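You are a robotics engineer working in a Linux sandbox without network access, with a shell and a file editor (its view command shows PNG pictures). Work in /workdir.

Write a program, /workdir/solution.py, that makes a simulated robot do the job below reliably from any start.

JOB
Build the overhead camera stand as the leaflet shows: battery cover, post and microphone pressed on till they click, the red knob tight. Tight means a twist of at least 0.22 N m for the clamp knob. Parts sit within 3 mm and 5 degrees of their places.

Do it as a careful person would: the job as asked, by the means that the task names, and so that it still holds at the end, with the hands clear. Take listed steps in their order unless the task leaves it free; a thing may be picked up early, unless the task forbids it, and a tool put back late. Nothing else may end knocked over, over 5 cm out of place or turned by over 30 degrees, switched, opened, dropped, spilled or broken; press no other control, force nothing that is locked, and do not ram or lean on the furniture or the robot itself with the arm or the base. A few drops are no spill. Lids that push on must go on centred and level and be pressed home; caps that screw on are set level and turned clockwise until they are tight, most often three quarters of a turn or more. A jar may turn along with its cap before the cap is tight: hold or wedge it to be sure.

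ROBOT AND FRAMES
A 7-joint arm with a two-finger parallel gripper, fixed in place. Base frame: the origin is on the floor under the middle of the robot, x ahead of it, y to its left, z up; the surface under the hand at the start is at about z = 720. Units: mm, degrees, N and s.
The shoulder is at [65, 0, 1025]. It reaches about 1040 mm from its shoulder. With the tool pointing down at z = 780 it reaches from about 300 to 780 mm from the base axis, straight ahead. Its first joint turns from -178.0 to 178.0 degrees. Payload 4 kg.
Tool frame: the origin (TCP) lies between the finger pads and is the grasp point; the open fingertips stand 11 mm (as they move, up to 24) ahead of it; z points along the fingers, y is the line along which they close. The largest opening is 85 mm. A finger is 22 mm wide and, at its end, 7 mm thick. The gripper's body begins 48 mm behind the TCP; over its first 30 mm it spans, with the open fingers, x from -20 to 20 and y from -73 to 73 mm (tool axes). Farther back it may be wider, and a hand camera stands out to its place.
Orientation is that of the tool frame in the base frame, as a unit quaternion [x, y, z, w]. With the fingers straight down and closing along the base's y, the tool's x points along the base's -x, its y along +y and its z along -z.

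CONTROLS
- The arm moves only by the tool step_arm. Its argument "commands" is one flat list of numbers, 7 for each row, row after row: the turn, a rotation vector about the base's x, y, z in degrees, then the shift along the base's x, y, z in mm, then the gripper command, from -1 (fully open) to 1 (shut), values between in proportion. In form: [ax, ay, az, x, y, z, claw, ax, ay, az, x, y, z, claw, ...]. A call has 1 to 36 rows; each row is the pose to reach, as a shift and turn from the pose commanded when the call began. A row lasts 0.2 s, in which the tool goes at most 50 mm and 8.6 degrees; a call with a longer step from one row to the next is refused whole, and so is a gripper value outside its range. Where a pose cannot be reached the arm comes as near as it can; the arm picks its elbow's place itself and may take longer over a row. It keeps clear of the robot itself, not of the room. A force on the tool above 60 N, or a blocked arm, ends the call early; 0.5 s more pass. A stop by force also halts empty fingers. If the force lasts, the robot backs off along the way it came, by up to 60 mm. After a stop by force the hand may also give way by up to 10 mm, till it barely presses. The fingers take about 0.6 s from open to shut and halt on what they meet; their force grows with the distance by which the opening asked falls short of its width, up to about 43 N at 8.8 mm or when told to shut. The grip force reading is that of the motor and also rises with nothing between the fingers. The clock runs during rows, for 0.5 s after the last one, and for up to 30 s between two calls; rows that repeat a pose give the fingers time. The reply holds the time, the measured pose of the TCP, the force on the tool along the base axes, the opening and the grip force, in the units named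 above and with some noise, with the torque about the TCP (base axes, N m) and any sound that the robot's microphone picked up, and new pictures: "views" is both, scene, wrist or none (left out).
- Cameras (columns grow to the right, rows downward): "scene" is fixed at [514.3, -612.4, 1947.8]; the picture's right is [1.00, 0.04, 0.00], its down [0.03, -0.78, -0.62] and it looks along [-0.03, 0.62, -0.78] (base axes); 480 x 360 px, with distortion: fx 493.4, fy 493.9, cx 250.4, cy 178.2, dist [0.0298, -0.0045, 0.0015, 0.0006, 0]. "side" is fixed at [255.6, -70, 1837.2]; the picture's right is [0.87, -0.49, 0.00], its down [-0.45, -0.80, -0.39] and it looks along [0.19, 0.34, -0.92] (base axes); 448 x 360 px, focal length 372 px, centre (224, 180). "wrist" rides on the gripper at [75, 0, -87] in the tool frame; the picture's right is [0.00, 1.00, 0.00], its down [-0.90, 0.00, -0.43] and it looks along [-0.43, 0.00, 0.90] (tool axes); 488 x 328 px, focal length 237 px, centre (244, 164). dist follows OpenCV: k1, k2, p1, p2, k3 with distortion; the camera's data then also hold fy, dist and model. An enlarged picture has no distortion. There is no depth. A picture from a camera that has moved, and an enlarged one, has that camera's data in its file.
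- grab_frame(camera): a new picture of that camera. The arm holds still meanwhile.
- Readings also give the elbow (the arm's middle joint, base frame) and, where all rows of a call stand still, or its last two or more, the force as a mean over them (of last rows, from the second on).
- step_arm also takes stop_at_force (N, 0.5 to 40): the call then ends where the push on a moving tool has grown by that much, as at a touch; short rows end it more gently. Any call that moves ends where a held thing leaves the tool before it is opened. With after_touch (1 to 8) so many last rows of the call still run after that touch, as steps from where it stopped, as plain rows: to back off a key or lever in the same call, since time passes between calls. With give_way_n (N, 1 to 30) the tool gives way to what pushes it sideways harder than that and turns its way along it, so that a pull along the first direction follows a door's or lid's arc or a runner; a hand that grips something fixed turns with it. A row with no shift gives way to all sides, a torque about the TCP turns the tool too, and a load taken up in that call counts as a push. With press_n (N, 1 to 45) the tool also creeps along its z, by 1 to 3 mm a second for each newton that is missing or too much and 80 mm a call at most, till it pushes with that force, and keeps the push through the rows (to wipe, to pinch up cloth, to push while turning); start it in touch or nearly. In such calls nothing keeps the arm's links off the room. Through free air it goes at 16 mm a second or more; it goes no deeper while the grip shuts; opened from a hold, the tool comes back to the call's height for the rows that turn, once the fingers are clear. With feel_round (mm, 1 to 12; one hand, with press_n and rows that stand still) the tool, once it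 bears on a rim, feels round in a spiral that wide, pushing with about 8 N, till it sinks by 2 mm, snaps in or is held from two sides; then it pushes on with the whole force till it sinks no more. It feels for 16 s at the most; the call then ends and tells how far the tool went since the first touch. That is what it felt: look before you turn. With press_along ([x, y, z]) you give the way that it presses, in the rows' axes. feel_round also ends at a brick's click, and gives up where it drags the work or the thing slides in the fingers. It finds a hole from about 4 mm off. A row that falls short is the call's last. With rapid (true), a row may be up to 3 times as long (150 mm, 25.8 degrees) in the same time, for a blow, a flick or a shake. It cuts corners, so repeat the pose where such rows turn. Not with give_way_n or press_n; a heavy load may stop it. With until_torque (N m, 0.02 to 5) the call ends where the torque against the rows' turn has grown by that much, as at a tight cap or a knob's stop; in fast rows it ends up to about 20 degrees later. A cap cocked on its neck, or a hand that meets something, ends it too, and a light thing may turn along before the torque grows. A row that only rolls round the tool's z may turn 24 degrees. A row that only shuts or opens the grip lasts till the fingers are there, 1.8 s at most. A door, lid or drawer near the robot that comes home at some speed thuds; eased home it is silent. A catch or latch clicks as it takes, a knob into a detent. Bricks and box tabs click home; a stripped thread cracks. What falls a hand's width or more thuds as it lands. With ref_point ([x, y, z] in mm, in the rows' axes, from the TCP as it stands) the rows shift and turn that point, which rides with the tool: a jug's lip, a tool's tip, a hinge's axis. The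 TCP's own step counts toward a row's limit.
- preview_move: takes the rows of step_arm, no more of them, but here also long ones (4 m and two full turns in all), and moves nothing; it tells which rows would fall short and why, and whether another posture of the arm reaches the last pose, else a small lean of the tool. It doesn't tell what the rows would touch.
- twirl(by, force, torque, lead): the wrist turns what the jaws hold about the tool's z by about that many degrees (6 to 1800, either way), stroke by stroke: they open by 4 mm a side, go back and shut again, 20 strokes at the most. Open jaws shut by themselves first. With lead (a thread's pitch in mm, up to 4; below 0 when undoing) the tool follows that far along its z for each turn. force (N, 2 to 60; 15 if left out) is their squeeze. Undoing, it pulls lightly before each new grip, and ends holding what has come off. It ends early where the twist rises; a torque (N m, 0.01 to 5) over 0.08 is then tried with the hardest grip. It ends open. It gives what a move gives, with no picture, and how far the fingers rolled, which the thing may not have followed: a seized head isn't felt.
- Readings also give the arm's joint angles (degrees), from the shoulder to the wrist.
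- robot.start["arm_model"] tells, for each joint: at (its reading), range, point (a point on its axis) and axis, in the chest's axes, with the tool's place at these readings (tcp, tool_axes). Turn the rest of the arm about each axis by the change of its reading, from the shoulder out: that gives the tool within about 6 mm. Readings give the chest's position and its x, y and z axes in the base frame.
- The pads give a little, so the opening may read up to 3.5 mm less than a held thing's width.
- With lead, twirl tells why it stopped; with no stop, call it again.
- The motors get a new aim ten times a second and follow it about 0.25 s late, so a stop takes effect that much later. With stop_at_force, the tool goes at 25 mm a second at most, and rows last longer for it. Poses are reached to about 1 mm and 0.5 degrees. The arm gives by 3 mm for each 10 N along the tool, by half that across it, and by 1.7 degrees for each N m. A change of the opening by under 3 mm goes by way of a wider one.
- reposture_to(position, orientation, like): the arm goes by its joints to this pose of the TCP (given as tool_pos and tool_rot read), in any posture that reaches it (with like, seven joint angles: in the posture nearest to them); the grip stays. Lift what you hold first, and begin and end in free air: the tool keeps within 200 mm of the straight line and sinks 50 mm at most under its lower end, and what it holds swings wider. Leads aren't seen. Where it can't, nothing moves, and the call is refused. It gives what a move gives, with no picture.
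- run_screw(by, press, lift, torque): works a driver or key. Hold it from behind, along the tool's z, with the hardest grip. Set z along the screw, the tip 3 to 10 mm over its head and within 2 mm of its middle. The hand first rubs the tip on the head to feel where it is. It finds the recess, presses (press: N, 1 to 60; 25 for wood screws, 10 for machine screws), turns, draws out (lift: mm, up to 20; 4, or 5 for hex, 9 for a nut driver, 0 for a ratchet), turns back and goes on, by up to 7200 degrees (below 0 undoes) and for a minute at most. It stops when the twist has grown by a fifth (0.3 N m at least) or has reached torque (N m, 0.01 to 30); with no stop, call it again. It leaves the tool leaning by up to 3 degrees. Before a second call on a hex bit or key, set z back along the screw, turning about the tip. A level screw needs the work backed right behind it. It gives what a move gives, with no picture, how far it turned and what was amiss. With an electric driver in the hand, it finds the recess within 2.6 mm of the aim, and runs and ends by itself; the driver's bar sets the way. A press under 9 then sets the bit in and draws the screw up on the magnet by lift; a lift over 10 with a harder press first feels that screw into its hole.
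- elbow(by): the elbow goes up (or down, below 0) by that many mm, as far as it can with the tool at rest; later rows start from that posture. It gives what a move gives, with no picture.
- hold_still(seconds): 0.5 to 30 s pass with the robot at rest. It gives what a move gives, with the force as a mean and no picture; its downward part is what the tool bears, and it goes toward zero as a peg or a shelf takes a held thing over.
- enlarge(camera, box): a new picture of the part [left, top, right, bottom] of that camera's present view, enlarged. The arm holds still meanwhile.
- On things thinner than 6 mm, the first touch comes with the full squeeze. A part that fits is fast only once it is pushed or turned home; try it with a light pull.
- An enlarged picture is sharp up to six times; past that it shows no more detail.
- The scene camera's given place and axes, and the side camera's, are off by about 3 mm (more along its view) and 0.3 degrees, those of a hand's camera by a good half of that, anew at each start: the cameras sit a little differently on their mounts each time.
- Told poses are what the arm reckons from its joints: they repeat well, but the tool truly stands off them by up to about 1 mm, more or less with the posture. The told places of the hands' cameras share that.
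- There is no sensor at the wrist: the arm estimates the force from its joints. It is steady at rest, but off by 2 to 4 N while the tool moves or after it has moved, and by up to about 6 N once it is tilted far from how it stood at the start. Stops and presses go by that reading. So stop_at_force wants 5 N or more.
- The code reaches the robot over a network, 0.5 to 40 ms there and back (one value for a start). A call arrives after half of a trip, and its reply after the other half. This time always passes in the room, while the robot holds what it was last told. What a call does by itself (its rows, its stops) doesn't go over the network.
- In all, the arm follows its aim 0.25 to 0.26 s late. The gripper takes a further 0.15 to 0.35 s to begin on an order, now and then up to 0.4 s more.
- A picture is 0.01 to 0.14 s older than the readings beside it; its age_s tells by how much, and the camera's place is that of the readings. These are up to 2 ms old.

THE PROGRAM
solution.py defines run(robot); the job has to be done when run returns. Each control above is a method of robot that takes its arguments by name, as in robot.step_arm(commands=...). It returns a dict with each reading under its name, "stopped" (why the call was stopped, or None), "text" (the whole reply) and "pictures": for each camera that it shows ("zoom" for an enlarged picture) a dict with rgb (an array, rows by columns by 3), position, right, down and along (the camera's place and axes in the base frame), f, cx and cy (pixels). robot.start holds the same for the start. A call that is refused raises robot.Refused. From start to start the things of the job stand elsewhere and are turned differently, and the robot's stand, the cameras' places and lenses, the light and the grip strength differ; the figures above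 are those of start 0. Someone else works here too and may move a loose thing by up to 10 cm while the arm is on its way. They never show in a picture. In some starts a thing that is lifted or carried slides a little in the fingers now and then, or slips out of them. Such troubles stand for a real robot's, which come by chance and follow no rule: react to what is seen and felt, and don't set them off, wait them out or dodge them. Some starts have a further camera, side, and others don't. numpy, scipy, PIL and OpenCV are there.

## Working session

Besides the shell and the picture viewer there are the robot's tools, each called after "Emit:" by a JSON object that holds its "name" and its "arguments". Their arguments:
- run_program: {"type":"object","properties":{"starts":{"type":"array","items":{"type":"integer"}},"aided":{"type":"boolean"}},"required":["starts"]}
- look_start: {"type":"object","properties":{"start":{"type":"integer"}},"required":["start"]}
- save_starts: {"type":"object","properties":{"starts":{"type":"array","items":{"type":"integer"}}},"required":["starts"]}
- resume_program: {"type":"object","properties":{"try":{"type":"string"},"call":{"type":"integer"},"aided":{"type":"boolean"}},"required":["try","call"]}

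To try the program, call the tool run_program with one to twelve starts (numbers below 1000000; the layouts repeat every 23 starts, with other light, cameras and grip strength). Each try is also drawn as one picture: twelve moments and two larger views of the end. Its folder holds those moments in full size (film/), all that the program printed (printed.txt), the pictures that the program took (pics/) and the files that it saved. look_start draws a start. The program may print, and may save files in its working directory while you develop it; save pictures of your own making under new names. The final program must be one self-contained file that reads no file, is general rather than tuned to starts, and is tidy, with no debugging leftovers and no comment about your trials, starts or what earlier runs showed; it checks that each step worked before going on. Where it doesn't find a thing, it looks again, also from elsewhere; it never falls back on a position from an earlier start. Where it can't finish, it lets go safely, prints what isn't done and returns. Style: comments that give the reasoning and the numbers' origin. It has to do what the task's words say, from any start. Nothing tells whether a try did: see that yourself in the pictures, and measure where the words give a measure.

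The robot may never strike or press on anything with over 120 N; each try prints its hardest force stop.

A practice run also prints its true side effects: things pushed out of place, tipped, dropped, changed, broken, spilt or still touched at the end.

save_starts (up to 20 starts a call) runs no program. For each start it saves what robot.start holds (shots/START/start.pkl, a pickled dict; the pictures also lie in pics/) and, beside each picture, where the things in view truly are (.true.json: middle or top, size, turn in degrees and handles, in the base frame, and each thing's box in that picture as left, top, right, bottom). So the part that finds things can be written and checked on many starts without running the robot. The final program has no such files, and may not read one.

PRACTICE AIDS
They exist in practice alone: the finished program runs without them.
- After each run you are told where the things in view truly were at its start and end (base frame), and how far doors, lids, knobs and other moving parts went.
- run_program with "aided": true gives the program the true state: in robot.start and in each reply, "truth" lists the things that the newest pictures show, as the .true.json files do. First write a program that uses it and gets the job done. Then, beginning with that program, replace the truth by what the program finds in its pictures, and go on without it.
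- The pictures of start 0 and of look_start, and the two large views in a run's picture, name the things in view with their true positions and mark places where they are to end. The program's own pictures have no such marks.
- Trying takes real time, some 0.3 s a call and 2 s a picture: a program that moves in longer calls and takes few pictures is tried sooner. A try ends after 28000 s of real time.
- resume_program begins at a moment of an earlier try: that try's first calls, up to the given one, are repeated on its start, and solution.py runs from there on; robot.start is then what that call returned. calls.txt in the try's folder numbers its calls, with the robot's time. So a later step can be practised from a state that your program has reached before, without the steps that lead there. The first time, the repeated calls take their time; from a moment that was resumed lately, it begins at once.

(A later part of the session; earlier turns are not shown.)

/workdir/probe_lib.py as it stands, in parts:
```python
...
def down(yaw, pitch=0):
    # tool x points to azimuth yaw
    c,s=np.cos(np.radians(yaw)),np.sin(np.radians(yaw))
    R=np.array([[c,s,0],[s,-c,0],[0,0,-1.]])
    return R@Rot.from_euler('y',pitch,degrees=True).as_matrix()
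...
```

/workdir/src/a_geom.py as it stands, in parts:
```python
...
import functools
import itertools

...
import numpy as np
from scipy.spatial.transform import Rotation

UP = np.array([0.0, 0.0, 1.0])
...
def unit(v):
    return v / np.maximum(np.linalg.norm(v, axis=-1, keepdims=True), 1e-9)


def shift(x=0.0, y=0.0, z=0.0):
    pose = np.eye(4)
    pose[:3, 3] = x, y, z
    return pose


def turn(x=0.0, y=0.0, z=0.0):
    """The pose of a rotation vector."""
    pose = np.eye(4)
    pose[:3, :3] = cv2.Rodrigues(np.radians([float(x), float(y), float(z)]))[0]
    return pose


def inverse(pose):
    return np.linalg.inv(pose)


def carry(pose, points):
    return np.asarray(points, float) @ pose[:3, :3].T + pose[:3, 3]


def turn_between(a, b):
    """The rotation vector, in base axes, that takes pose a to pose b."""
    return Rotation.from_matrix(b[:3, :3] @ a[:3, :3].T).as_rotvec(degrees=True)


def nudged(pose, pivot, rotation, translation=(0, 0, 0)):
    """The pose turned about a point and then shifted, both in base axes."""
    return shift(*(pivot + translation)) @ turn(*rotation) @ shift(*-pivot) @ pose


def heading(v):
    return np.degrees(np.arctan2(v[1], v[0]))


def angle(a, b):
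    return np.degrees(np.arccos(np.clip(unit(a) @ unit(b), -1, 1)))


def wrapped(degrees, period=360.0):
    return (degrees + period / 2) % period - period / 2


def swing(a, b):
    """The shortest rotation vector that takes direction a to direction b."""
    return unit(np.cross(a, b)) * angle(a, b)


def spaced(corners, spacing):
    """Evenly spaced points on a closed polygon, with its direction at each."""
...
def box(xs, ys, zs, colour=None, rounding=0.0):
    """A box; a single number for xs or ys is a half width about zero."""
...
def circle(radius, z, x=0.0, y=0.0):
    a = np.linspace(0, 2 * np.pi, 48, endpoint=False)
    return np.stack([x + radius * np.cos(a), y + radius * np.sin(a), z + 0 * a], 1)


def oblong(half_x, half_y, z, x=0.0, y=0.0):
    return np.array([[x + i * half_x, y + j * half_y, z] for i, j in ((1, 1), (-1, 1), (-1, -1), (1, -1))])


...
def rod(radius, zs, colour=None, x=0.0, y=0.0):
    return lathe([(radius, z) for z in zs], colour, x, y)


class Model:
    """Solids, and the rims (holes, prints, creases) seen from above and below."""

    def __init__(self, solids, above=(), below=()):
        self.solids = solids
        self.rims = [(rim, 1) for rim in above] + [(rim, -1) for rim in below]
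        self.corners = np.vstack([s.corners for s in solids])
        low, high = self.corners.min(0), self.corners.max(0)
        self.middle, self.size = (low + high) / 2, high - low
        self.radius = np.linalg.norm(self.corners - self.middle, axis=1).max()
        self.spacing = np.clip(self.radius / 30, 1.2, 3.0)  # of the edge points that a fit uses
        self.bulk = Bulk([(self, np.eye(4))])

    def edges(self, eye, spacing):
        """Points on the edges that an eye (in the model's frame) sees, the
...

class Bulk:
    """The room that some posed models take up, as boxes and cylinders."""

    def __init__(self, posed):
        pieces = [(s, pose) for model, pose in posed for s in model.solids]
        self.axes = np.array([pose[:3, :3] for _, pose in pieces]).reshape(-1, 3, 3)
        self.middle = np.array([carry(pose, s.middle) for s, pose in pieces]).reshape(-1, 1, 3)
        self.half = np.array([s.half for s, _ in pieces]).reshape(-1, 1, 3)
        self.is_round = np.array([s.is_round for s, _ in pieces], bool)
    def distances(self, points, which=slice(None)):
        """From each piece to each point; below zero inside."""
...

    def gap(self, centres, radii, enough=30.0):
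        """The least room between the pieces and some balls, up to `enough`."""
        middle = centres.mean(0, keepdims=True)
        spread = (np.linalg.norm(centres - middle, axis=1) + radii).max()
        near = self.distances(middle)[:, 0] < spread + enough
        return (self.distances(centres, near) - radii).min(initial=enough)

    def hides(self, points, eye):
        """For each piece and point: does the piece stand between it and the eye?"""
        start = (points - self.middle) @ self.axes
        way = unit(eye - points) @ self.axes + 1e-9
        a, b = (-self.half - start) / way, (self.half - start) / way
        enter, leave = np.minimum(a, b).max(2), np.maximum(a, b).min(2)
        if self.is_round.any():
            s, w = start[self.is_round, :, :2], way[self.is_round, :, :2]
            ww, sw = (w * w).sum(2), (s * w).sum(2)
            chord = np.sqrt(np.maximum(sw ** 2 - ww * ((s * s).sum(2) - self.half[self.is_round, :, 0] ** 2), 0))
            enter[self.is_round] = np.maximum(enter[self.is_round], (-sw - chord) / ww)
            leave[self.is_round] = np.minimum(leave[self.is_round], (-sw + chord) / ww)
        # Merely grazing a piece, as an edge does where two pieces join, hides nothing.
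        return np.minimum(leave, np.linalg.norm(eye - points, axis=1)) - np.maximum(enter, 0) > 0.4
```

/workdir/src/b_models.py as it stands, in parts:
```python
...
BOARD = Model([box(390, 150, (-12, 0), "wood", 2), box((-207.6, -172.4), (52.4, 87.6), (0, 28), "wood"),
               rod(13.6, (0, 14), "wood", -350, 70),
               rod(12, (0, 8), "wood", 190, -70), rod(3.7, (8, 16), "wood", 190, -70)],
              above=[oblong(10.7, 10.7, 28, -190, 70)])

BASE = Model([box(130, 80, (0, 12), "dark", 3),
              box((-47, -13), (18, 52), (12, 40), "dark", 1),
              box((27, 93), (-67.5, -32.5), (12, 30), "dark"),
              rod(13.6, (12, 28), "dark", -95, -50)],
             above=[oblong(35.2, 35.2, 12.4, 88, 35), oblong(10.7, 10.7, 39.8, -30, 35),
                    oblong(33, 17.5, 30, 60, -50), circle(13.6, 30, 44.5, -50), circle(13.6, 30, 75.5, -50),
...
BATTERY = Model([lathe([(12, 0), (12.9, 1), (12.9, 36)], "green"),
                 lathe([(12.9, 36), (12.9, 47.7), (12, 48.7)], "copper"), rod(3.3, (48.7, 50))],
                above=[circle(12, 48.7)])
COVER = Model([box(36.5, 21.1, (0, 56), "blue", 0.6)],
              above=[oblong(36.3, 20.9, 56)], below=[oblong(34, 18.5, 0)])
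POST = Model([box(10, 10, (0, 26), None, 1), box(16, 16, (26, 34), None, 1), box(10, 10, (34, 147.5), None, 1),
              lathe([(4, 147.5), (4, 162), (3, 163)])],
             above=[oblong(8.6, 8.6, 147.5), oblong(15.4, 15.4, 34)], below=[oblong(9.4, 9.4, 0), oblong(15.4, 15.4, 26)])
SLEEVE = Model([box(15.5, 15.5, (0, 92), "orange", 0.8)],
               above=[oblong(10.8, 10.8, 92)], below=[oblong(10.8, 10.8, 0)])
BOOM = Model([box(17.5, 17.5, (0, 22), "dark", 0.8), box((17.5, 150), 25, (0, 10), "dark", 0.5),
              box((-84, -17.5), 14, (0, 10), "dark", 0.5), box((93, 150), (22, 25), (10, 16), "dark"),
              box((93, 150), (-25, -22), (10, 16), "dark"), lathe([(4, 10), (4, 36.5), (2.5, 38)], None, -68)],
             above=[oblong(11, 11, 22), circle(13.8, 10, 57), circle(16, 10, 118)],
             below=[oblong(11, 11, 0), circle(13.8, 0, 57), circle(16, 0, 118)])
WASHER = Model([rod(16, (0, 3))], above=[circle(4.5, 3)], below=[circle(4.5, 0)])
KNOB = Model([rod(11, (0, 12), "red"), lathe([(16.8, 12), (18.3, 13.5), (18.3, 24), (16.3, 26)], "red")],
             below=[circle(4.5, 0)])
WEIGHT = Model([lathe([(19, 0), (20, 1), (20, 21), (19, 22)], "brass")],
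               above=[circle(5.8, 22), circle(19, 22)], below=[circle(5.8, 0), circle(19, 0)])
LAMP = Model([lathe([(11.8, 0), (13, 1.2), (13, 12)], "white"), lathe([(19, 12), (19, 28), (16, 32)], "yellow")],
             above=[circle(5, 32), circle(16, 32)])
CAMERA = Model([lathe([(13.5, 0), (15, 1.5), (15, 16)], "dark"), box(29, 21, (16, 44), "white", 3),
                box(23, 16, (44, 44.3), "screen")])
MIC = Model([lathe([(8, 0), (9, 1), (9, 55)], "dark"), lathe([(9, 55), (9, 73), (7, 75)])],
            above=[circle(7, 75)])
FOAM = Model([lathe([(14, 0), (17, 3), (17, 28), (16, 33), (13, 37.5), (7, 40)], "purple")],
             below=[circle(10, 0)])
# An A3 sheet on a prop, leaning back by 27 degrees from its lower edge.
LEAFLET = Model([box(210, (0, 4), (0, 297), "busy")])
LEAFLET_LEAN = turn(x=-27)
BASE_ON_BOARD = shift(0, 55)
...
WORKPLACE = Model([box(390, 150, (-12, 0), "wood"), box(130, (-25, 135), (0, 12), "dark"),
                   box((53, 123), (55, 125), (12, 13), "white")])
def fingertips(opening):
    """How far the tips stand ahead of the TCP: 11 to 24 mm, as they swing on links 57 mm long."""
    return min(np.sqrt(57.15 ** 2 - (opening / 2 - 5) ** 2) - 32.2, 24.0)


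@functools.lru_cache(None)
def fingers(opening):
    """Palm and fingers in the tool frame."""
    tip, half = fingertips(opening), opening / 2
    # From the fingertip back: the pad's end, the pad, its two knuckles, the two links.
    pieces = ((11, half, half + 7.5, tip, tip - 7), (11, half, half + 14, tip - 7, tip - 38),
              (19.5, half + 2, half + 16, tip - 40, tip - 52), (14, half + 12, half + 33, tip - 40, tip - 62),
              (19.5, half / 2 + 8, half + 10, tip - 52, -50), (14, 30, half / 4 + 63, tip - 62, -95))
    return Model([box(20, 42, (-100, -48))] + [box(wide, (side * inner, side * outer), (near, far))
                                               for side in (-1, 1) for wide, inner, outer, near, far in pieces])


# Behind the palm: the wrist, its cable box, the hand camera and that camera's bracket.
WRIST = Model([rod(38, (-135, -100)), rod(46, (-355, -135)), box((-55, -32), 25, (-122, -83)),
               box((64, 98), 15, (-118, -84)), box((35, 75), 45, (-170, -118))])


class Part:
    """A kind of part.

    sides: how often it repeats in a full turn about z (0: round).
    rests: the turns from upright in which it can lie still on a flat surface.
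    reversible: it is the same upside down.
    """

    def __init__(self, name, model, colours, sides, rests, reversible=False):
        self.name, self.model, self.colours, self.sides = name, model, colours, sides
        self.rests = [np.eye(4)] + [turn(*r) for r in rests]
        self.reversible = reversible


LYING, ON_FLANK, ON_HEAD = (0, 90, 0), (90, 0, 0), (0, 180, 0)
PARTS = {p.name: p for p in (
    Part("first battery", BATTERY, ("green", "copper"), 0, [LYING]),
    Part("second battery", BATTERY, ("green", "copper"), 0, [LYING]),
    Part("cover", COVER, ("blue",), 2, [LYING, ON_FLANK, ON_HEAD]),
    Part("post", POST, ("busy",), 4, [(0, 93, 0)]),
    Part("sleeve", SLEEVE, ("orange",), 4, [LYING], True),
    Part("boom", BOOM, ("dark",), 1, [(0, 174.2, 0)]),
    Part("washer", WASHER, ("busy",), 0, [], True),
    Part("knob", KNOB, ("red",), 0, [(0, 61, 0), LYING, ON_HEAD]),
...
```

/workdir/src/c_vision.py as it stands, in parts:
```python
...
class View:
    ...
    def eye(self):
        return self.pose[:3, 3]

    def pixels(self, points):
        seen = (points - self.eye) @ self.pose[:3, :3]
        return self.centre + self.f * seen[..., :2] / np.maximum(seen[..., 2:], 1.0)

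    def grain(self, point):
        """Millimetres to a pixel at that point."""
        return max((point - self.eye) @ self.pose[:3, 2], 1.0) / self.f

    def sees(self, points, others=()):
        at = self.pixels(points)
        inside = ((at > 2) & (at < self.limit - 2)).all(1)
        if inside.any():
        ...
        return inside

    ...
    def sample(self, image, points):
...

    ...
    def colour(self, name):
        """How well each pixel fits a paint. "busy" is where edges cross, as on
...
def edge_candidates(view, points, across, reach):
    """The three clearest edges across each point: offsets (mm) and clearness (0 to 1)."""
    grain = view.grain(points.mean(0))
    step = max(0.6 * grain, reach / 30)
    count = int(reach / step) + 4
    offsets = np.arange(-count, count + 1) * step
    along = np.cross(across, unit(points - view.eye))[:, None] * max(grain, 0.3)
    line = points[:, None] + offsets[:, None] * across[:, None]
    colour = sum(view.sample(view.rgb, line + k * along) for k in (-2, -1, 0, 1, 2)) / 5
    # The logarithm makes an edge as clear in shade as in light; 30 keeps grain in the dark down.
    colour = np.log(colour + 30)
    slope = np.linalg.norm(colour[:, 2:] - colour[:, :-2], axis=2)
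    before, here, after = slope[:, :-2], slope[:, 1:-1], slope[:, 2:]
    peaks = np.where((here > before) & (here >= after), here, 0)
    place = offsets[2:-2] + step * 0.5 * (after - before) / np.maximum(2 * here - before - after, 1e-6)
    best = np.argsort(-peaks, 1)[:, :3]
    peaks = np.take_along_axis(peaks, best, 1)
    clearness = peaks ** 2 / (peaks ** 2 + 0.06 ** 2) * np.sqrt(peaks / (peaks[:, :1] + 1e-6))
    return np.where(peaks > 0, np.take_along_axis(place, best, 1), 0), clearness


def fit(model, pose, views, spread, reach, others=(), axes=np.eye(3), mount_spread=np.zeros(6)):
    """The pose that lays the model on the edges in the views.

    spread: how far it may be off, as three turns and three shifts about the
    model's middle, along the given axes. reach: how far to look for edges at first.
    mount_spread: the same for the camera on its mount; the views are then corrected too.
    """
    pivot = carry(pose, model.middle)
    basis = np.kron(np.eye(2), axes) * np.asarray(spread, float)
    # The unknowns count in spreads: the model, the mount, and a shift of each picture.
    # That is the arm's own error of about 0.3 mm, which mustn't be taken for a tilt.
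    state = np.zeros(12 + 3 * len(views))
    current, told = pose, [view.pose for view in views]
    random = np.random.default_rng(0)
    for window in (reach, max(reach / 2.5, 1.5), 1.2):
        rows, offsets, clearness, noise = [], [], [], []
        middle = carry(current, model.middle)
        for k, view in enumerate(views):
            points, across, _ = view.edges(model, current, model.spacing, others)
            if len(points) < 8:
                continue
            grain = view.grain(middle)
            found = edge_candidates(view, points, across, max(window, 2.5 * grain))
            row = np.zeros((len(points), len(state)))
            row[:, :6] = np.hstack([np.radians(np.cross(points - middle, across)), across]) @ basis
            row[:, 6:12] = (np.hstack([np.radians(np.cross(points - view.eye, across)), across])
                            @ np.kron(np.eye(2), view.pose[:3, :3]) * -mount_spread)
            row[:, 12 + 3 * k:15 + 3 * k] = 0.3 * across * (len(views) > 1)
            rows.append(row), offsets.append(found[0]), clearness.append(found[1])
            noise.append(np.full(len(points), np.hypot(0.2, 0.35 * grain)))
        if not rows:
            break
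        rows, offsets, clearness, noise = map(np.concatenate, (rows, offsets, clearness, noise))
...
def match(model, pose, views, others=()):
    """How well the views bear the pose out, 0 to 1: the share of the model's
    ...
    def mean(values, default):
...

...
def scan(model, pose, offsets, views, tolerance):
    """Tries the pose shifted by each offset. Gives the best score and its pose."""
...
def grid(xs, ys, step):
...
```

View /workdir/tmp/v.png

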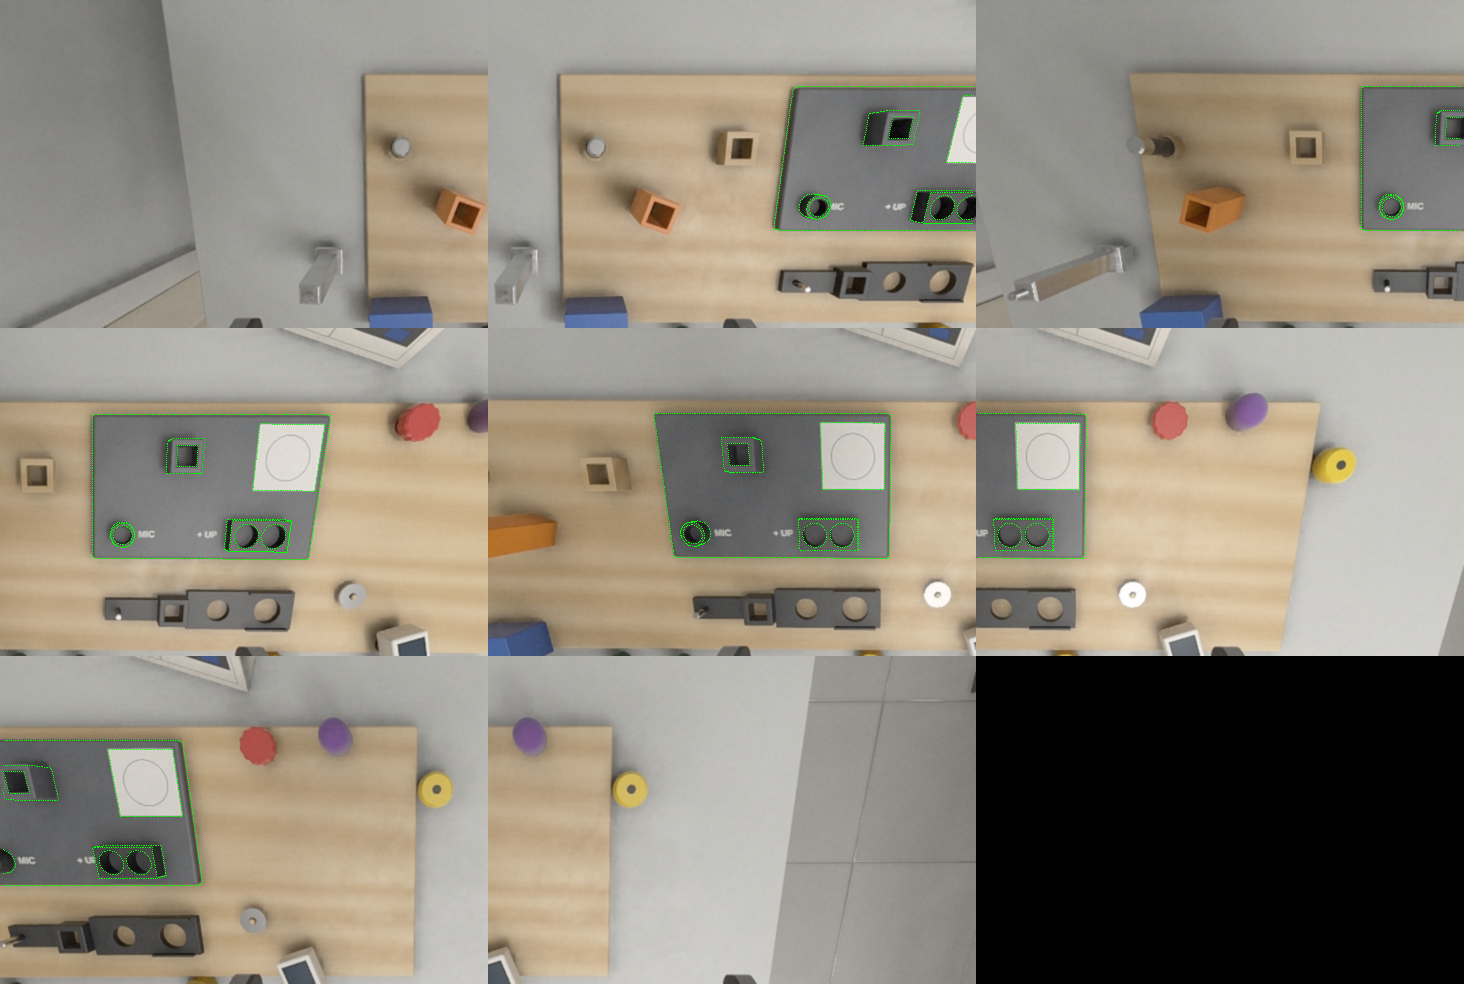

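```bash
cd /workdir && python3 - <<'E'
import re
p='src/a_geom.py'; s=open(p).read()
old=s[s.index('    def gap(self, centres'):s.index('    def hides(')]
s=s.replace(old,'''    def gap(self, skin, pose, enough=25.0):
        """The least room between the pieces and a posed skin, up to `enough`."""
        near = self.distances(carry(pose, skin.middles)) < skin.radii + enough
        dots = carry(pose, skin.dots[near.any(0)[skin.owners]])
        return self.distances(dots, near.any(1)).min(initial=enough)

''')
s=s.replace('''        self.bulk = Bulk([(self, np.eye(4))])
''','''        self.bulk = Bulk([(self, np.eye(4))])
        self.skin = Skin(solids, coarsest)
''').replace("def __init__(self, solids, above=(), below=()):","def __init__(self, solids, above=(), below=(), coarsest=6.0):")
s=s.replace('''class Bulk:''','''class Skin:
    """Dots all over some solids, to measure how near these come to other things."""

    def __init__(self, solids, coarsest):
        self.middles = np.array([s.middle for s in solids])
        self.radii = np.array([np.linalg.norm(s.half) for s in solids])
        patches = []
        for solid, spacing in zip(solids, np.clip(self.radii / 5, 5, coarsest)):
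            dots = np.array(list(itertools.product(*[np.linspace(-1, 1, int(2 * h / spacing) + 2) for h in solid.half])))
            dots = dots[np.abs(dots).max(1) == 1]
            if solid.is_round:
                dots[:, :2] = unit(dots[:, :2]) * np.abs(dots[:, :2]).max(1, keepdims=True)
            # A corner could poke in between sparse dots, so those stand off a little.
            patches.append(solid.middle + dots * (solid.half + max(spacing / 2 - 3, 0)))
        self.dots = np.vstack(patches)
        self.owners = np.repeat(np.arange(len(solids)), [len(p) for p in patches])


class Bulk:''')
open(p,'w').write(s)

p='src/b_models.py'; s=open(p).read()
s=s.replace('''above=[oblong(10.7, 10.7, 28, -190, 70)])''','''above=[oblong(10.7, 10.7, 28, -190, 70)], coarsest=20)
TABLE = Model([box(2000, 2000, (-60, -12))], coarsest=500)  # in the board's frame''')
s=s.replace('''"busy")])
LEAFLET_LEAN''','''"busy")], coarsest=15)
LEAFLET_LEAN''')
a=s.index('@functools.lru_cache(None)\ndef fingers')
s=s[:a]+'''@functools.lru_cache(None)
def hand(opening):
    """The hand in the tool frame, at an opening in whole millimetres."""
    tip, half = fingertips(opening), opening / 2
    # From the fingertip back: the pad's end, the pad, its two knuckles, the two links.
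    finger = ((11, half, half + 7.5, tip, tip - 7), (11, half, half + 14, tip - 7, tip - 38),
              (19.5, half + 2, half + 16, tip - 40, tip - 52), (14, half + 12, half + 33, tip - 40, tip - 62),
              (19.5, half / 2 + 8, half + 10, tip - 52, -50), (14, 30, half / 4 + 63, tip - 62, -95))
    # The palm, the wrist, its cable box, the hand camera and that camera's bracket.
    body = [box(20, 42, (-100, -48)), rod(38, (-135, -100)), rod(46, (-355, -135)), box((-55, -32), 25, (-122, -83)),
            box((64, 98), 15, (-118, -84)), box((35, 75), 45, (-170, -118))]
    return Model([box(wide, (side * inner, side * outer), (near, far))
                  for side in (-1, 1) for wide, inner, outer, near, far in finger] + body, coarsest=14)


@functools.lru_cache(None)
def fingers(opening):
    """What the hand camera sees of the hand: the fingers and the palm."""
    return Model(hand(opening).solids[:13], coarsest=50)


class Part:
    """A kind of part.

    colours: what to search the bench for.
    sides: how often it repeats in a full turn about z (0: round).
    rests: the turns from upright in which it can lie still on a flat surface.
    widths: across its y and, if it can be gripped that way too, across its x.
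    waist: between which heights it has those widths.
    depth: how far the fingertips reach down over its top to fit it. That is as
        deep as the stand leaves room for when the part is home.
    reversible: it is the same upside down.
    """

    def __init__(self, name, model, colours, sides, rests, widths, waist, depth, reversible=False):
        self.name, self.model, self.colours, self.sides = name, model, colours, sides
        self.rests = [np.eye(4)] + [turn(*r) for r in rests]
        self.widths, self.waist, self.depth, self.reversible = widths, waist, depth, reversible

    def spins(self):
        """The turns about z after which it looks the same."""
        return range(0, 360, 360 // self.sides if self.sides else 15)


LYING, ON_FLANK, ON_HEAD = (0, 90, 0), (90, 0, 0), (0, 180, 0)
PARTS = {p.name: p for p in (
    Part("cover", COVER, ("blue",), 2, [LYING, ON_FLANK, ON_HEAD], (42, 73), (8, 50), 28),
    Part("sleeve", SLEEVE, ("orange",), 4, [LYING], (31, 31), (20, 84), 24, reversible=True),
    Part("foam", FOAM, ("purple",), 0, [LYING, ON_HEAD], (34,), (12, 26), 28),
    Part("knob", KNOB, ("red",), 0, [(0, 61, 0), LYING, ON_HEAD], (38,), (17, 20), 13),
    Part("first battery", BATTERY, ("green", "copper"), 0, [LYING], (26,), (16, 42), 25),
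    Part("second battery", BATTERY, ("green", "copper"), 0, [LYING], (26,), (16, 42), 25),
    Part("boom", BOOM, ("dark",), 1, [(0, 174.2, 0)], (35,), (8, 16), 19),
    Part("lamp", LAMP, ("yellow",), 0, [(0, 60, 0), LYING, ON_HEAD], (38,), (17, 23), 17),
    Part("weight", WEIGHT, ("brass",), 0, [LYING], (40,), (9, 14), 16, reversible=True),
    Part("mic", MIC, ("busy",), 0, [LYING], (18,), (25, 65), 32),
    Part("washer", WASHER, ("busy",), 0, [], (32,), (1.5, 1.5), 4, reversible=True),
    Part("camera", CAMERA, ("busy",), 2, [(0, 49, 0), LYING, ON_FLANK, ON_HEAD], (42, 58), (25, 35), 19),
    Part("post", POST, ("busy",), 4, [(0, 93, 0)], (20, 20), (55, 135), 45))}
# The board has a cup for the microphone and a peg for the washer.
HOLDERS = {PARTS["mic"]: (-350, 70, 14), PARTS["washer"]: (190, -70, 10)}


'''
open(p,'w').write(s)

p='src/c_vision.py'; s=open(p).read()
s=s.replace("others=(), axes=np.eye(3), mount_spread","others=(), frame=None, mount_spread")
s=s.replace('''    spread: how far it may be off, as three turns and three shifts about the
    model's middle, along the given axes. reach: how far to look for edges at first.
''','''    spread: how far it may be off, as three turns and three shifts in the given frame
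    (else about the model's middle, in base axes). reach: how far to look for edges at first.
''')
s=s.replace('''    pivot = carry(pose, model.middle)
    basis = np.kron(np.eye(2), axes) * np.asarray(spread, float)
''','''    frame = shift(*carry(pose, model.middle)) if frame is None else frame
    pivot = frame[:3, 3]
    basis = np.kron(np.eye(2), frame[:3, :3]) * np.asarray(spread, float)
''')
s=s.replace('''        middle = carry(current, model.middle)
        for k, view''','''        for k, view''').replace("grain = view.grain(middle)","grain = view.grain(points.mean(0))").replace("np.cross(points - middle, across)","np.cross(points - pivot, across)")
open(p,'w').write(s)
E
cat > src/d_bench.py <<'E'
# ------------------------------------------------------- what stands where

BOARD_TOP = 732.0  # the task's table height and the board's thickness
# Parts that are there match by 0.45 to 0.9; look-alikes by a third at the most.
FOUND, SURE, GONE = 0.4, 0.62, 0.22


class Setback(Exception):
    """Something went wrong that another try may mend."""


def find_workplace(views):
    """The board's rough pose in some views from afar, or None."""
    floor = grid((-900, 1000), (-1000, 1000), 10) + BOARD_TOP * UP
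    wood = sum(v.sample(v.colour("wood"), floor) * v.sees(floor.reshape(-1, 3)).reshape(floor.shape[:2])
               for v in views)
    wood = cv2.GaussianBlur(wood, (0, 0), 14)
    tries = []
    for _ in range(2):  # a door or floor may be wooden too
        seed = floor.reshape(-1, 3)[wood.argmax()]
        wood[np.linalg.norm(floor - seed, axis=2) < 350] = 0
        offsets = grid((-300, 300), (-120, 120), 20).reshape(-1, 3)
        tries += [scan(WORKPLACE, shift(*seed) @ turn(z=yaw), carry(turn(z=yaw), offsets), views, 10)
                  for yaw in range(0, 360, 3)]
    score, pose = max(tries, key=lambda t: t[0])
    # Edges and colours each count up to 1; the real thing makes about 1.5.
    return fit(WORKPLACE, pose, views[:1], (0.01, 0.01, 2, 15, 15, 0.1), 20) if score > 0.9 else None


def find_leaflet(views, board):
    """The leaflet's rough pose, or None. It stands behind the board, facing it."""
    tries = []
    for x, yaw in itertools.product((-200, 0, 200), range(-45, 46, 3)):
        offsets = grid((-100, 100), (-160, 160), 10).reshape(-1, 3) @ board[:3, :3].T
        tries.append(scan(LEAFLET, board @ shift(x, 310, -12) @ turn(z=yaw) @ LEAFLET_LEAN, offsets, views, 7))
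    score, pose = max(tries, key=lambda t: t[0])
    return fit(LEAFLET, pose, views, (0.01, 0.01, 2, 10, 10, 0.1), 15) if score > 0.7 else None


def tidied(part, pose):
    """The same pose, told with a reversible part's z up and a round part's y level."""
    middle = part.model.middle
    if part.reversible and pose[2, 2] < -0.1:
        pose = pose @ shift(*middle) @ turn(y=180) @ shift(*-middle)
    return pose if part.sides else pose @ turn(z=heading(pose[2, :2]) + 180)


class Bench:
    """The poses of the board, the base, the leaflet and the parts, as last seen."""

    def __init__(self, board, leaflet):
        self.board, self.base, self.leaflet = board, board @ BASE_ON_BOARD, leaflet
        self.poses = {}  # of the parts that are neither held nor missing
        self.built = []
        self.last_seen = {}  # where each missing part was

    def things(self, without=None):
        fixed = [(BOARD, self.board), (BASE, self.base), (LEAFLET, self.leaflet)]
        return ([thing for thing in fixed if thing[0] is not without]
                + [(part.model, pose) for part, pose in self.poses.items() if part is not without])

    def loose(self):
        return [part for part in self.poses if part not in self.built]

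    def middle(self, part):
        return carry(self.poses[part], part.model.middle)

    def lose(self, part):
        self.last_seen[part] = self.middle(part)
        del self.poses[part]

    def move_base(self, pose):
        """The base stands loose on the board, and takes along what is built on it."""
        change, self.base = pose @ inverse(self.base), pose
        for part in self.built:
            self.poses[part] = change @ self.poses[part]

    def level(self, points):
        """The height of the table, the board, its peg's foot or the base's plate under the points."""
        height = np.full(points.shape[:-1], self.board[2, 3] - 12)
        for plate, pose in ((BOARD.solids[0], self.board), (BOARD.solids[3], self.board), (BASE.solids[0], self.base)):
            over = (np.abs(carry(inverse(pose), points) - plate.middle) < plate.half)[..., :2].all(-1)
            height[over] = pose[2, 3] + plate.middle[2] + plate.half[2]
        return height

    def grey(self, views):
        """The colour of the table round the board."""
        rim = carry(self.board, spaced(oblong(420, 170, -12), 10)[0])
        return np.median(np.vstack([v.sample(v.rgb, rim[None])[0][v.sees(rim)] for v in views]), 0)

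    def seeds(self, part, views, count=3):
        """Spots where the views agree on the part's colours and nothing known stands."""
        if part in HOLDERS:
            yield carry(self.board, HOLDERS[part])
        cells = carry(self.board, grid((-750, 750), (-200, 450), 6))
        # 12 mm up lies inside every part but the flattest, whether it stands or lies.
        cells[..., 2] = self.level(cells) + min(12.0, part.model.size[2])
        flat = cells.reshape(-1, 3)
        total, seen = np.zeros(len(flat)), np.zeros(len(flat))
        others = self.things(part)
        for view in views:
            shown = np.full(view.rgb.shape[:2], 1.0, np.float32)
            for model, pose in view.screens + others:
                for solid in model.solids[model in (BOARD, BASE):]:
                    if ((carry(pose, solid.corners) - view.eye) @ view.pose[:3, 2]).min() > 1:
                        outline = cv2.convexHull(view.pixels(carry(pose, solid.corners)).astype(np.int32))
                        cv2.fillConvexPoly(shown, outline, 0)
            shown[[0, -1]] = shown[:, [0, -1]] = 0
            fits = np.max([view.colour(c) for c in part.colours], 0)
            if "busy" in part.colours:
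                shown = cv2.erode(shown, np.ones((17, 17)))
            weight = view.sample(shown, cells).ravel()
            total += weight * view.sample(fits, cells).ravel()
            seen += weight
        presence = (total / (seen + 0.7)).reshape(cells.shape[:2])
        # The base is dark and busy by itself, so it comes last.
        if part.colours[0] in ("dark", "busy"):
            presence[self.level(cells) > self.base[2, 3] + 10] *= 0.4
        presence = cv2.GaussianBlur(presence, (0, 0), 1.2).ravel()
        for _ in range(count):
            if presence.max() < 0.1:
                return
            spot = flat[presence.argmax()]
            presence[np.linalg.norm(flat - spot, axis=1) < 35] = 0
            yield spot

    def rested(self, model, pose):
        """The pose lowered or raised till the model bears on what is under it."""
        corners = np.vstack([carry(pose, model.corners), pose[:3, 3]])
        return shift(z=(self.level(corners) - corners[:, 2]).max()) @ pose

    def guesses(self, part, seed, views):
        """The best-looking rough poses in which the part could rest over the seed."""
        model, found = part.model, []
        for rest in part.rests:
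            corners = carry(rest, model.corners - model.middle)
            low, high = corners.min(0), corners.max(0)
            erect = abs(rest[2, 2]) > 0.999
            period = 360 if not erect else 360 / part.sides if part.sides else 0
            # Steps of yaw that move the outline by 5 mm at the most.
            steps = int(np.ceil(np.radians(period) * np.hypot(*high[:2]) / 5)) or 1
            around = grid((low[0] - 4, high[0] + 4), (low[1] - 4, high[1] + 4), 3).reshape(-1, 3)
            tries = []
            for yaw in np.arange(steps) * period / steps:
                offsets = carry(turn(z=yaw), around)
                offsets[:, 2] = self.level(seed + offsets) - self.level(seed)
                pose = shift(*seed[:2], self.level(seed) - low[2]) @ turn(z=yaw) @ rest @ shift(*-model.middle)
                tries.append((*scan(model, pose, offsets, views, 1.6), yaw))
            best = max(tries, key=lambda t: t[0])
            # End for end often looks nearly as good, so that is tried as well.
            rivals = [t for t in tries if abs(wrapped(t[2] - best[2], period or 1)) > period / 3]
            found += [best] + sorted(rivals, key=lambda t: -t[0])[:1]
        found.sort(key=lambda t: -t[0])
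        return [t[1] for t in found[:5] if t[0] > 0.75 * found[0][0]]

    def refined(self, part, pose, views):
        """Fits the part freely, as it may lean on an edge; if that leaves it as good
        as flat in one of its rests, it is fitted again as resting. Gives score and pose."""
        model, others = part.model, self.things(part)
        pose = fit(model, pose, views, (7, 7, 5, 3, 3, 4), 7, others)
        pose = tidied(part, fit(model, pose, views, (4, 4, 3, 2, 2, 2), 3, others))
        score = match(model, pose, views, others)
        upward = pose[2, :3]
        nearest = min((turn(z=spin)[:3, :3] @ rest[2, :3] for rest in part.rests for spin in part.spins()),
                      key=lambda v: angle(v, upward))
        middle = carry(pose, model.middle)
        flat = self.rested(model, nudged(pose, middle, swing(pose[:3, :3] @ nearest, UP)))
        if angle(nearest, upward) < 12 and abs(carry(flat, model.middle)[2] - middle[2]) < 5:
            flat = fit(model, flat, views, (0.05, 0.05, 3, 2, 2, 0.1), 3, others)
            flat_score = match(model, flat, views, others)
            if flat_score > 0.9 * score or angle(nearest, upward) < 2:
                return max(score, flat_score), flat
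        # Nothing floats, and nothing sinks into the bench.
        room = Bulk(others + [(TABLE, self.board)]).distances(carry(pose, model.corners)).min()
        return score * (0.9 if abs(room) < 4 else 0.75), pose

    def search(self, part, views):
        """The best (score, pose) of the part in the views."""
        best = 0.0, None
        for seed in self.seeds(part, views):
            ring = seed + oblong(15, 15, 10)
            useful = [v for v in views if v.sees(ring).mean() > 0.7]
            # The views that have the spot nearest their middle show the most of a large part.
            useful = sorted(useful, key=lambda v: np.abs(v.pixels(seed) / v.limit - 0.5).max())[:4]
            for guess in self.guesses(part, seed, useful[:3]) if useful else ():
                best = max(best, self.refined(part, guess, useful), key=lambda t: t[0])
            if best[0] > SURE:
                break
        return best

    def review(self, views):
        """Checks the loose parts that the views should show, and looks in them for the missing ones."""
        for part in self.loose():
            pose, others = self.poses[part], self.things(part)
            dots = carry(pose, part.model.skin.dots[::7]) + 3 * UP
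            useful = [v for v in views if v.sees(dots, others).mean() > 0.7]
            if useful:
                seen = fit(part.model, pose, useful, (1, 1, 2, 2, 2, 1), 4, others)
                if match(part.model, seen, useful, others) < GONE:
                    self.lose(part)
        for part in PARTS.values():
            if part not in self.poses:
                score, pose = self.search(part, views)
                if score > FOUND:
                    self.poses[part] = pose
                    self.last_seen.pop(part, None)


E
cat > src/e_arm.py <<'E'
# --------------------------------------------------------------------- arm

SHOULDER = np.array([65.0, 0.0, 1025.0])
UPPER_ARM, FOREARM, WRIST_TO_TOOL = 421.0, 314.0, 309.5  # between the joints of arm_model
FULL_OPENING = 85
DOWNWARD = turn(x=180)  # the tool pointing down, with its camera toward +x


def posture(tool):
    """With the elbow up: the distance from shoulder to wrist, the wrist's bend
    (joint 6) and its roll (joint 7, zero with the camera on the far side)."""
    out = tool[:3, 3] - WRIST_TO_TOOL * tool[:3, 2] - SHOULDER
    stretch = np.linalg.norm(out)
    along = min((UPPER_ARM ** 2 - FOREARM ** 2 + stretch ** 2) / (2 * stretch), UPPER_ARM)
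    elbow = along * unit(out) + np.sqrt(UPPER_ARM ** 2 - along ** 2) * unit(UP - unit(out)[2] * unit(out))
    forearm = (out - elbow) @ tool[:3, :3]
    return stretch, angle(forearm, UP), heading(forearm)


def in_reach(tool, spare=1.0):
    """Inside the joints' ranges (735 mm stretched out, 117 and 175 degrees), and off the
    robot's own column. A goal keeps something to spare, so that the way there has some play."""
    stretch, bend, roll = posture(tool)
    column = min(np.hypot(*(tool[:2, 3] - back * tool[:2, 2] - SHOULDER[:2])) for back in (0, WRIST_TO_TOOL))
    return (255 + 20 * spare < stretch < 730 - 10 * spare and bend < 115 - 7 * spare
            and abs(roll) < 170 - 22 * spare and column > 170 + 30 * spare)


def straight(a, b, shares):
    """Poses on the straight way from a to b."""
    rotation, translation = turn_between(a, b), (b - a)[:3, 3]
    return [nudged(a, a[:3, 3], share * rotation, share * translation) for share in shares]


def swung(a, b, shares):
    """Poses on an arc round the shoulder from a to b. The hand rolls the way
    round that doesn't pass the end of the last joint."""
    ends = []
    for pose in (a, b):
        bearing = heading(pose[:3, 3] - SHOULDER)
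        local = turn(z=-bearing) @ shift(*-SHOULDER) @ pose
        lean, roll = swing(-UP, local[:3, 2]), posture(pose)[2]
        yaw = roll + wrapped(heading((turn(*-lean) @ local)[:3, 0]) - roll)
        ends.append(np.r_[bearing, local[:3, 3], lean, yaw])
    mixes = [ends[0] + share * (ends[1] - ends[0]) for share in shares]
    return [shift(*SHOULDER) @ turn(z=m[0]) @ shift(*m[1:4]) @ turn(*m[4:7]) @ turn(z=m[7]) @ DOWNWARD for m in mixes]


def stepped(a, b, stride, way=straight):
    """The way from a to b in equal rows of at most `stride` mm and 8 degrees (8.6 are allowed)."""
    rough = way(a, b, np.linspace(0, 1, 7))
    rows = max(max(np.linalg.norm((q - p)[:3, 3]) / stride, np.linalg.norm(turn_between(p, q)) / 8)
               for p, q in zip(rough, rough[1:]))
    count = int(6 * rows) + 1
    return way(a, b, np.arange(1, count + 1) / count)


def effort(a, b):
    """Roughly the rows that it takes from a to b."""
    return max(np.linalg.norm((b - a)[:3, 3]) / 45, np.hypot(posture(a)[2] - posture(b)[2], angle(a[:3, 2], b[:3, 2])) / 8)


class Arm:
    """Moves the robot and keeps its newest readings."""

    def __init__(self, robot):
        self.robot, self.reading = robot, robot.start
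        self.aim = self.pose  # rows count from the pose last commanded, not from the one reached
        self.opening = FULL_OPENING
        self.sounds = []
        self.part, self.held = None, None  # what the fingers hold, and its pose in the tool frame

    @property
    def pose(self):
        pose = shift(*self.reading["tool_pos"])
        pose[:3, :3] = Rotation.from_quat(self.reading["tool_rot"]).as_matrix()
        return pose

    @property
    def width(self):
        return int(np.clip(round(self.reading["width"]), 0, FULL_OPENING))

    def play(self, poses, **options):
        """One row for each pose. Gives why it was stopped, or None."""
        claw = 1 - 2 * self.opening / FULL_OPENING
        for first in range(0, len(poses), 36):
            some = poses[first:first + 36]
            rows = [[*turn_between(self.aim, p), *(p - self.aim)[:3, 3], claw] for p in some]
            self.reading = self.robot.step_arm(commands=np.round(rows, 4).ravel().tolist(), **options)
            self.sounds += re.findall("snap|pop", str(self.reading.get("heard")))
            fell_short = next((key for key in self.reading if "out of reach" in key), None)
            if self.reading["stopped"] or fell_short:
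                self.aim = self.pose
                return self.reading["stopped"] or fell_short
            self.aim = some[-1]
        return None

    def go(self, pose, stride=20.0, **options):
        return self.play(stepped(self.aim, pose, stride), **options)

    def trim(self):
        """In free air: makes the next move take out what the last one missed. The miss
        (up to 1 mm) depends on the direction, so this helps if the move goes on the same way."""
        self.aim = self.pose

    def roll(self, by, stride=22.0, **options):
        """Turns about the tool's z: clockwise from above, when that points down."""
        count = int(abs(by) / stride) + 1
        return self.play([self.aim @ turn(z=by * k / count) for k in range(1, count + 1)], **options)

    def grip(self, opening):
        self.opening = min(opening, FULL_OPENING)
        # The fingers may start 0.75 s late; a stop meanwhile leaves them halfway.
        if self.play([self.aim] * 2):
            self.play([self.aim] * 2)


E
sed -i 's/^import itertools$/import itertools\nimport re/' src/a_geom.py
cat > src/f_plan.py <<'E'
# ---------------------------------------------------------- grips and ways

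NARROW = 3.0  # the least room left beside a thing: twice the error of a fitted pose and a move together
WIDE = 18.0  # the same on a fast way, where the arm lags and cuts corners


class Grip:
    """A way to hold a part. The pads close across it at a height on its axis, with
    the tips `depth` past that point; the hand is turned by `spin` about the part's
    z and comes in `pitch` degrees off it."""

    def __init__(self, part, spin, pitch, height, depth):
        self.width = part.widths[-1 if spin % 180 else 0]
        self.tool = turn(z=spin) @ shift(z=height) @ turn(y=pitch) @ shift(z=fingertips(self.width) - depth) @ DOWNWARD
        self.standoff = depth + (22 if pitch == 0 and height == part.model.size[2] else 50)
        self.opening = self.lift = None  # set once the surroundings are checked


class Planner:
    """Chooses grips, viewpoints and ways among the things on the bench as they stand now."""

    def __init__(self, bench, without=None):
        self.bench, self.things = bench, bench.things(without)
        # The heights of table, board and base are known well, so the fingertips may come within 1 mm.
        sunk = shift(z=1 - NARROW)
        self.obstacles = Bulk([(model, sunk @ pose if model in (TABLE, BOARD, BASE) else pose)
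                               for model, pose in self.things + [(TABLE, bench.board)]])

    def room(self, tool, opening, part=None, held=None):
        room = self.obstacles.gap(hand(opening).skin, tool)
        return min(room, self.obstacles.gap(part.model.skin, tool @ held)) if part else room

    def clear(self, a, b, opening):
        """Can the empty hand go straight from a to b?"""
        count = int(np.linalg.norm((b - a)[:3, 3]) / 12) + 2
        return in_reach(a) and in_reach(b) and all(self.room(pose, opening) >= NARROW
                                                   for pose in straight(a, b, np.linspace(0, 1, count)))

    def route(self, start, goal, opening, part=None, held=None):
        """Rows from start to goal: direct, else over the lowest free height, from which a slip does least harm."""
        def raised(pose, height):
            pose = shift(z=max(height - pose[2, 3], 0)) @ pose
            while posture(pose)[0] > 722:
                pose = shift(*5 * unit(SHOULDER[:2] - pose[:2, 3] + WRIST_TO_TOOL * pose[:2, 2])) @ pose
            return pose

        def free(pose):
            # Next to its ends the way can't be wider than it is there.
            needed = min(room - 1 + 0.2 * (np.linalg.norm((pose - end)[:2, 3]) + np.linalg.norm(turn_between(pose, end)))
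                         for end, room in ends)
            return in_reach(pose, 0) and self.room(pose, opening, part, held) >= min(needed, WIDE)

        ends = [(end, min(self.room(end, opening, part, held), NARROW + 1)) for end in (start, goal)]
        for height in [0, *np.arange(min(start[2, 3], goal[2, 3]) + 30, 1250, 30)]:
            corners = [start, raised(start, height), raised(goal, height), goal]
            legs = [(a, b) for a, b in zip(corners, corners[1:]) if not np.allclose(a, b)] or [(start, goal)]
            if all(free(pose) for a, b in legs for pose in stepped(a, b, 15, swung)):
                # Each corner is asked for twice, so that the lagging arm gets there before it turns off.
                return [pose for a, b in legs for pose in stepped(a, b, 35 if part else 45, swung) + [b]]
        raise Setback("there is no free way for the hand")

    def viewpoint(self, start, eye, points, distance, earlier=()):
        """A tool pose from which the hand camera (at `eye` in the tool frame) sees
        the points, from another side than the earlier views."""
        target = (points.min(0) + points.max(0)) / 2
        half_angle = np.degrees(np.arctan(np.linalg.norm(points - target, axis=1).max() / distance))
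        # From 9 degrees outside the tool's z to 32 degrees inside, the picture is free of the fingers.
        sight = turn(y=-np.clip(30 - half_angle, 11, 22))[:3, 2]
        outward, options = turn(z=heading(target - SHOULDER)), []
        for lean, yaw, tip, farther in itertools.product((0, 15, 30, 45), range(-140, 141, 20), (0, 10), (1, 1.3)):
            tool = outward @ turn(y=-lean) @ turn(z=yaw) @ turn(y=tip) @ DOWNWARD
            tool[:3, 3] = target - tool[:3, :3] @ (eye + farther * distance * sight)
            if in_reach(tool):
                ray = tool[:3, :3] @ sight
                apart = min([angle(ray, target - v.eye) for v in earlier] + [45])
                # Seen from straight above, brass and copper only mirror the lamps.
                slant = min(angle(ray, -UP), 28)
                options.append((effort(start, tool) / 40 - apart / 40 - slant / 80 + lean / 100 + farther, tool))
        best, screens = (np.inf, None), Bulk(self.things)
        for cost, tool in sorted(options, key=lambda o: o[0]):
            if cost < best[0] and self.room(tool, FULL_OPENING) >= WIDE:
                hidden = screens.hides(points + 3 * UP, carry(tool, eye)).any(0).mean()
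                best = min(best, (cost + 2 * hidden, tool), key=lambda o: o[0])
        return best[1]

    def can_pick(self, part, pose, grip):
        """Is there room for the grip? If so, sets how wide to open for it and which way to lift."""
        tool = pose @ grip.tool
        if not in_reach(tool) or self.room(tool, grip.width) < NARROW:
            return False
        openings = (min(grip.width + play, FULL_OPENING) for play in (24, 14, 8))
        grip.opening = next((o for o in openings if self.clear(tool, tool @ shift(z=-grip.standoff), o)), None)
        if grip.opening is None:
            return False

        def part_room(lift):
            return self.obstacles.gap(part.model.skin, shift(*lift) @ pose)

        # Out of a cup or off a pin only straight up will do; from under an overhang, only aslant.
        if part_room(np.zeros(3)) < -1:
            lifts = [height * UP for height in range(35, 180, 20) if part_room(height * UP) > 8][:1]
        else:
            lifts = [35 * UP] + [carry(turn(z=yaw), (far, 0, 15)) for far in (40, 90) for yaw in range(0, 360, 45)]
            lifts = (lift for lift in lifts if all(part_room(k * lift / 4) > 1.5 * k - 1 for k in (4, 3, 2, 1)))
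        grip.lift = next((lift for lift in lifts if self.clear(tool, shift(*lift) @ tool, grip.width)), None)
        return grip.lift is not None

    def fitting_spin(self, step, seat, held, width):
        """Which of its look-alike turns the part is best fitted in, or None if the hand has no room."""
        options = []
        for spin in step.part.spins():
            tool = shift(z=4) @ seat @ turn(z=spin) @ inverse(held)
            room = min(self.room(tool, width + 12), 10)
            options.append((abs(posture(tool)[2] - step.roll) / 60 - room, spin, tool))
        return next((spin for _, spin, tool in sorted(options, key=lambda o: o[0])
                     if self.clear(tool, shift(z=max(step.entries[0], step.part.depth) + 22) @ tool, width + 12)), None)

    def fitting_grip(self, step, seat):
        """A grip from the part's top with which it can be both picked up and fitted, or None."""
        part, options = step.part, []
        pose = self.bench.poses[part]
        for spin, share in itertools.product(sorted({*part.spins(), 180}), (1, 0.75, 0.45)):
            grip = Grip(part, spin, 0, part.model.size[2], share * part.depth)
            tool = pose @ grip.tool
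            if angle(tool[:3, 2], -UP) < 65 and in_reach(tool):
                room = min(self.room(shift(z=12) @ tool, grip.width + 24), 12)
                options.append((abs(posture(tool)[2]) / 40 - room - 40 * share, grip))
        return next((grip for _, grip in sorted(options, key=lambda o: o[0]) if self.can_pick(part, pose, grip)
                     and self.fitting_spin(step, seat, inverse(grip.tool), grip.width) is not None), None)

    def free_spots(self, part, near):
        """Some flat spots with room all round, where an upright hand can take the part again."""
        bench = self.bench
        radius = np.hypot(*part.model.size[:2]) / 2
        spots = carry(bench.board, grid((-500, 500), (-120, 120), 20).reshape(-1, 3))
        spots[:, 2] = bench.level(spots)
        flat = np.ptp(bench.level(spots[:, None] + circle(min(radius, 35) + 15, 0)), axis=1) < 1
        dots = np.vstack([carry(pose, model.skin.dots[model.skin.owners >= (model is BOARD)]) for model, pose in self.things])
        room = cKDTree(dots[:, :2]).query(spots[:, :2])[0] - min(radius, 35)
        cost = np.linalg.norm(spots - near, axis=1) + 6 * np.maximum(70 - room, 0)
        chosen = []
        for spot in spots[np.argsort(cost)][(flat & (room > 15))[np.argsort(cost)]]:
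            if 300 < np.hypot(*(spot - SHOULDER)[:2]) < 640 and all(np.linalg.norm(spot - c) > 60 for c in chosen):
                chosen.append(spot)
        return chosen[:10]

    def placing(self, part, held, width, tilt, spots, start):
        """The tool pose that sets the held part on one of the spots, tilted
        by that much about the line between the pads. None if there is none."""
        model, axis = part.model, unit(held[1, :3] * (1, 1, 0))
        attitudes = []
        for sign in (1, -1) if tilt else (1,):
            pose = turn(*sign * tilt * axis) @ shift(*-model.middle)
            tool = shift(z=-carry(pose, model.corners)[:, 2].min()) @ pose @ inverse(held)
            if angle(tool[:3, 2], -UP) < 72 and carry(tool, hand(width).skin.dots)[:, 2].min() > 1:
                attitudes.append(tool)
        for spot in spots if attitudes else ():
            tools = [shift(*spot) @ turn(z=yaw) @ tool for tool in attitudes for yaw in range(0, 360, 15)]
            for tool in sorted(filter(in_reach, tools), key=lambda t: effort(start, t)):
                if (self.obstacles.gap(model.skin, shift(z=7) @ tool @ held) > 8
                        and self.clear(tool, shift(z=30) @ tool, width)
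                        and self.clear(tool, tool @ shift(z=-60), min(width + 16, FULL_OPENING))):
                    return tool
        return None

    def righting(self, part):
        """A grip, and a tilt at which to set the part down with it: upright if one
        move can do that, else halfway, so that a second move can."""
        model, pose = part.model, self.bench.poses[part]
        spots = self.free_spots(part, self.bench.middle(part))
        # The knob and the lamp fall onto their stems from 75 degrees; the others lie still on their sides.
        halfway = 75 if model in (KNOB, LAMP) else 90
        spins = range(0, 360, 180 // len(part.widths)) if part.sides else part.spins()
        heights = np.linspace(*part.waist, int(np.ptp(part.waist) / 12) + 2)
        options = []
        for spin, pitch in itertools.product(spins, range(-150, 151, 10)):
            tool = pose @ Grip(part, spin, pitch, heights.mean(), 10).tool
            slant = angle(tool[:3, 2], -UP)
            for tilt in (0, halfway) if slant < 72 and in_reach(tool, 0) else ():
                # Small leans at both ends, level pads, and a deep hold near the middle are safest.
                cost = (slant / 45) ** 2 + ((abs(pitch) - tilt) / 45) ** 2 + 5 * abs(tool[2, 1]) + 20 * (tilt > 0)
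                options += [(cost + abs(height - heights.mean()) / 40 + 8 / depth, tilt, spin, pitch, height, depth)
                            for height in heights for depth in (20, 14, 10, 7, 4) if abs(abs(pitch) - tilt) < 72]
        for _, tilt, *shape in sorted(options):
            grip = Grip(part, *shape)
            if (model.bulk.gap(hand(grip.width + 8).skin, grip.tool) > 2 and self.can_pick(part, pose, grip)
                    and self.placing(part, inverse(grip.tool), grip.width, tilt, spots, pose @ grip.tool) is not None):
                return grip, tilt
        return None, None


E
sed -i 's/^from scipy.spatial.transform import Rotation$/from scipy.spatial import cKDTree\nfrom scipy.spatial.transform import Rotation/' src/a_geom.py
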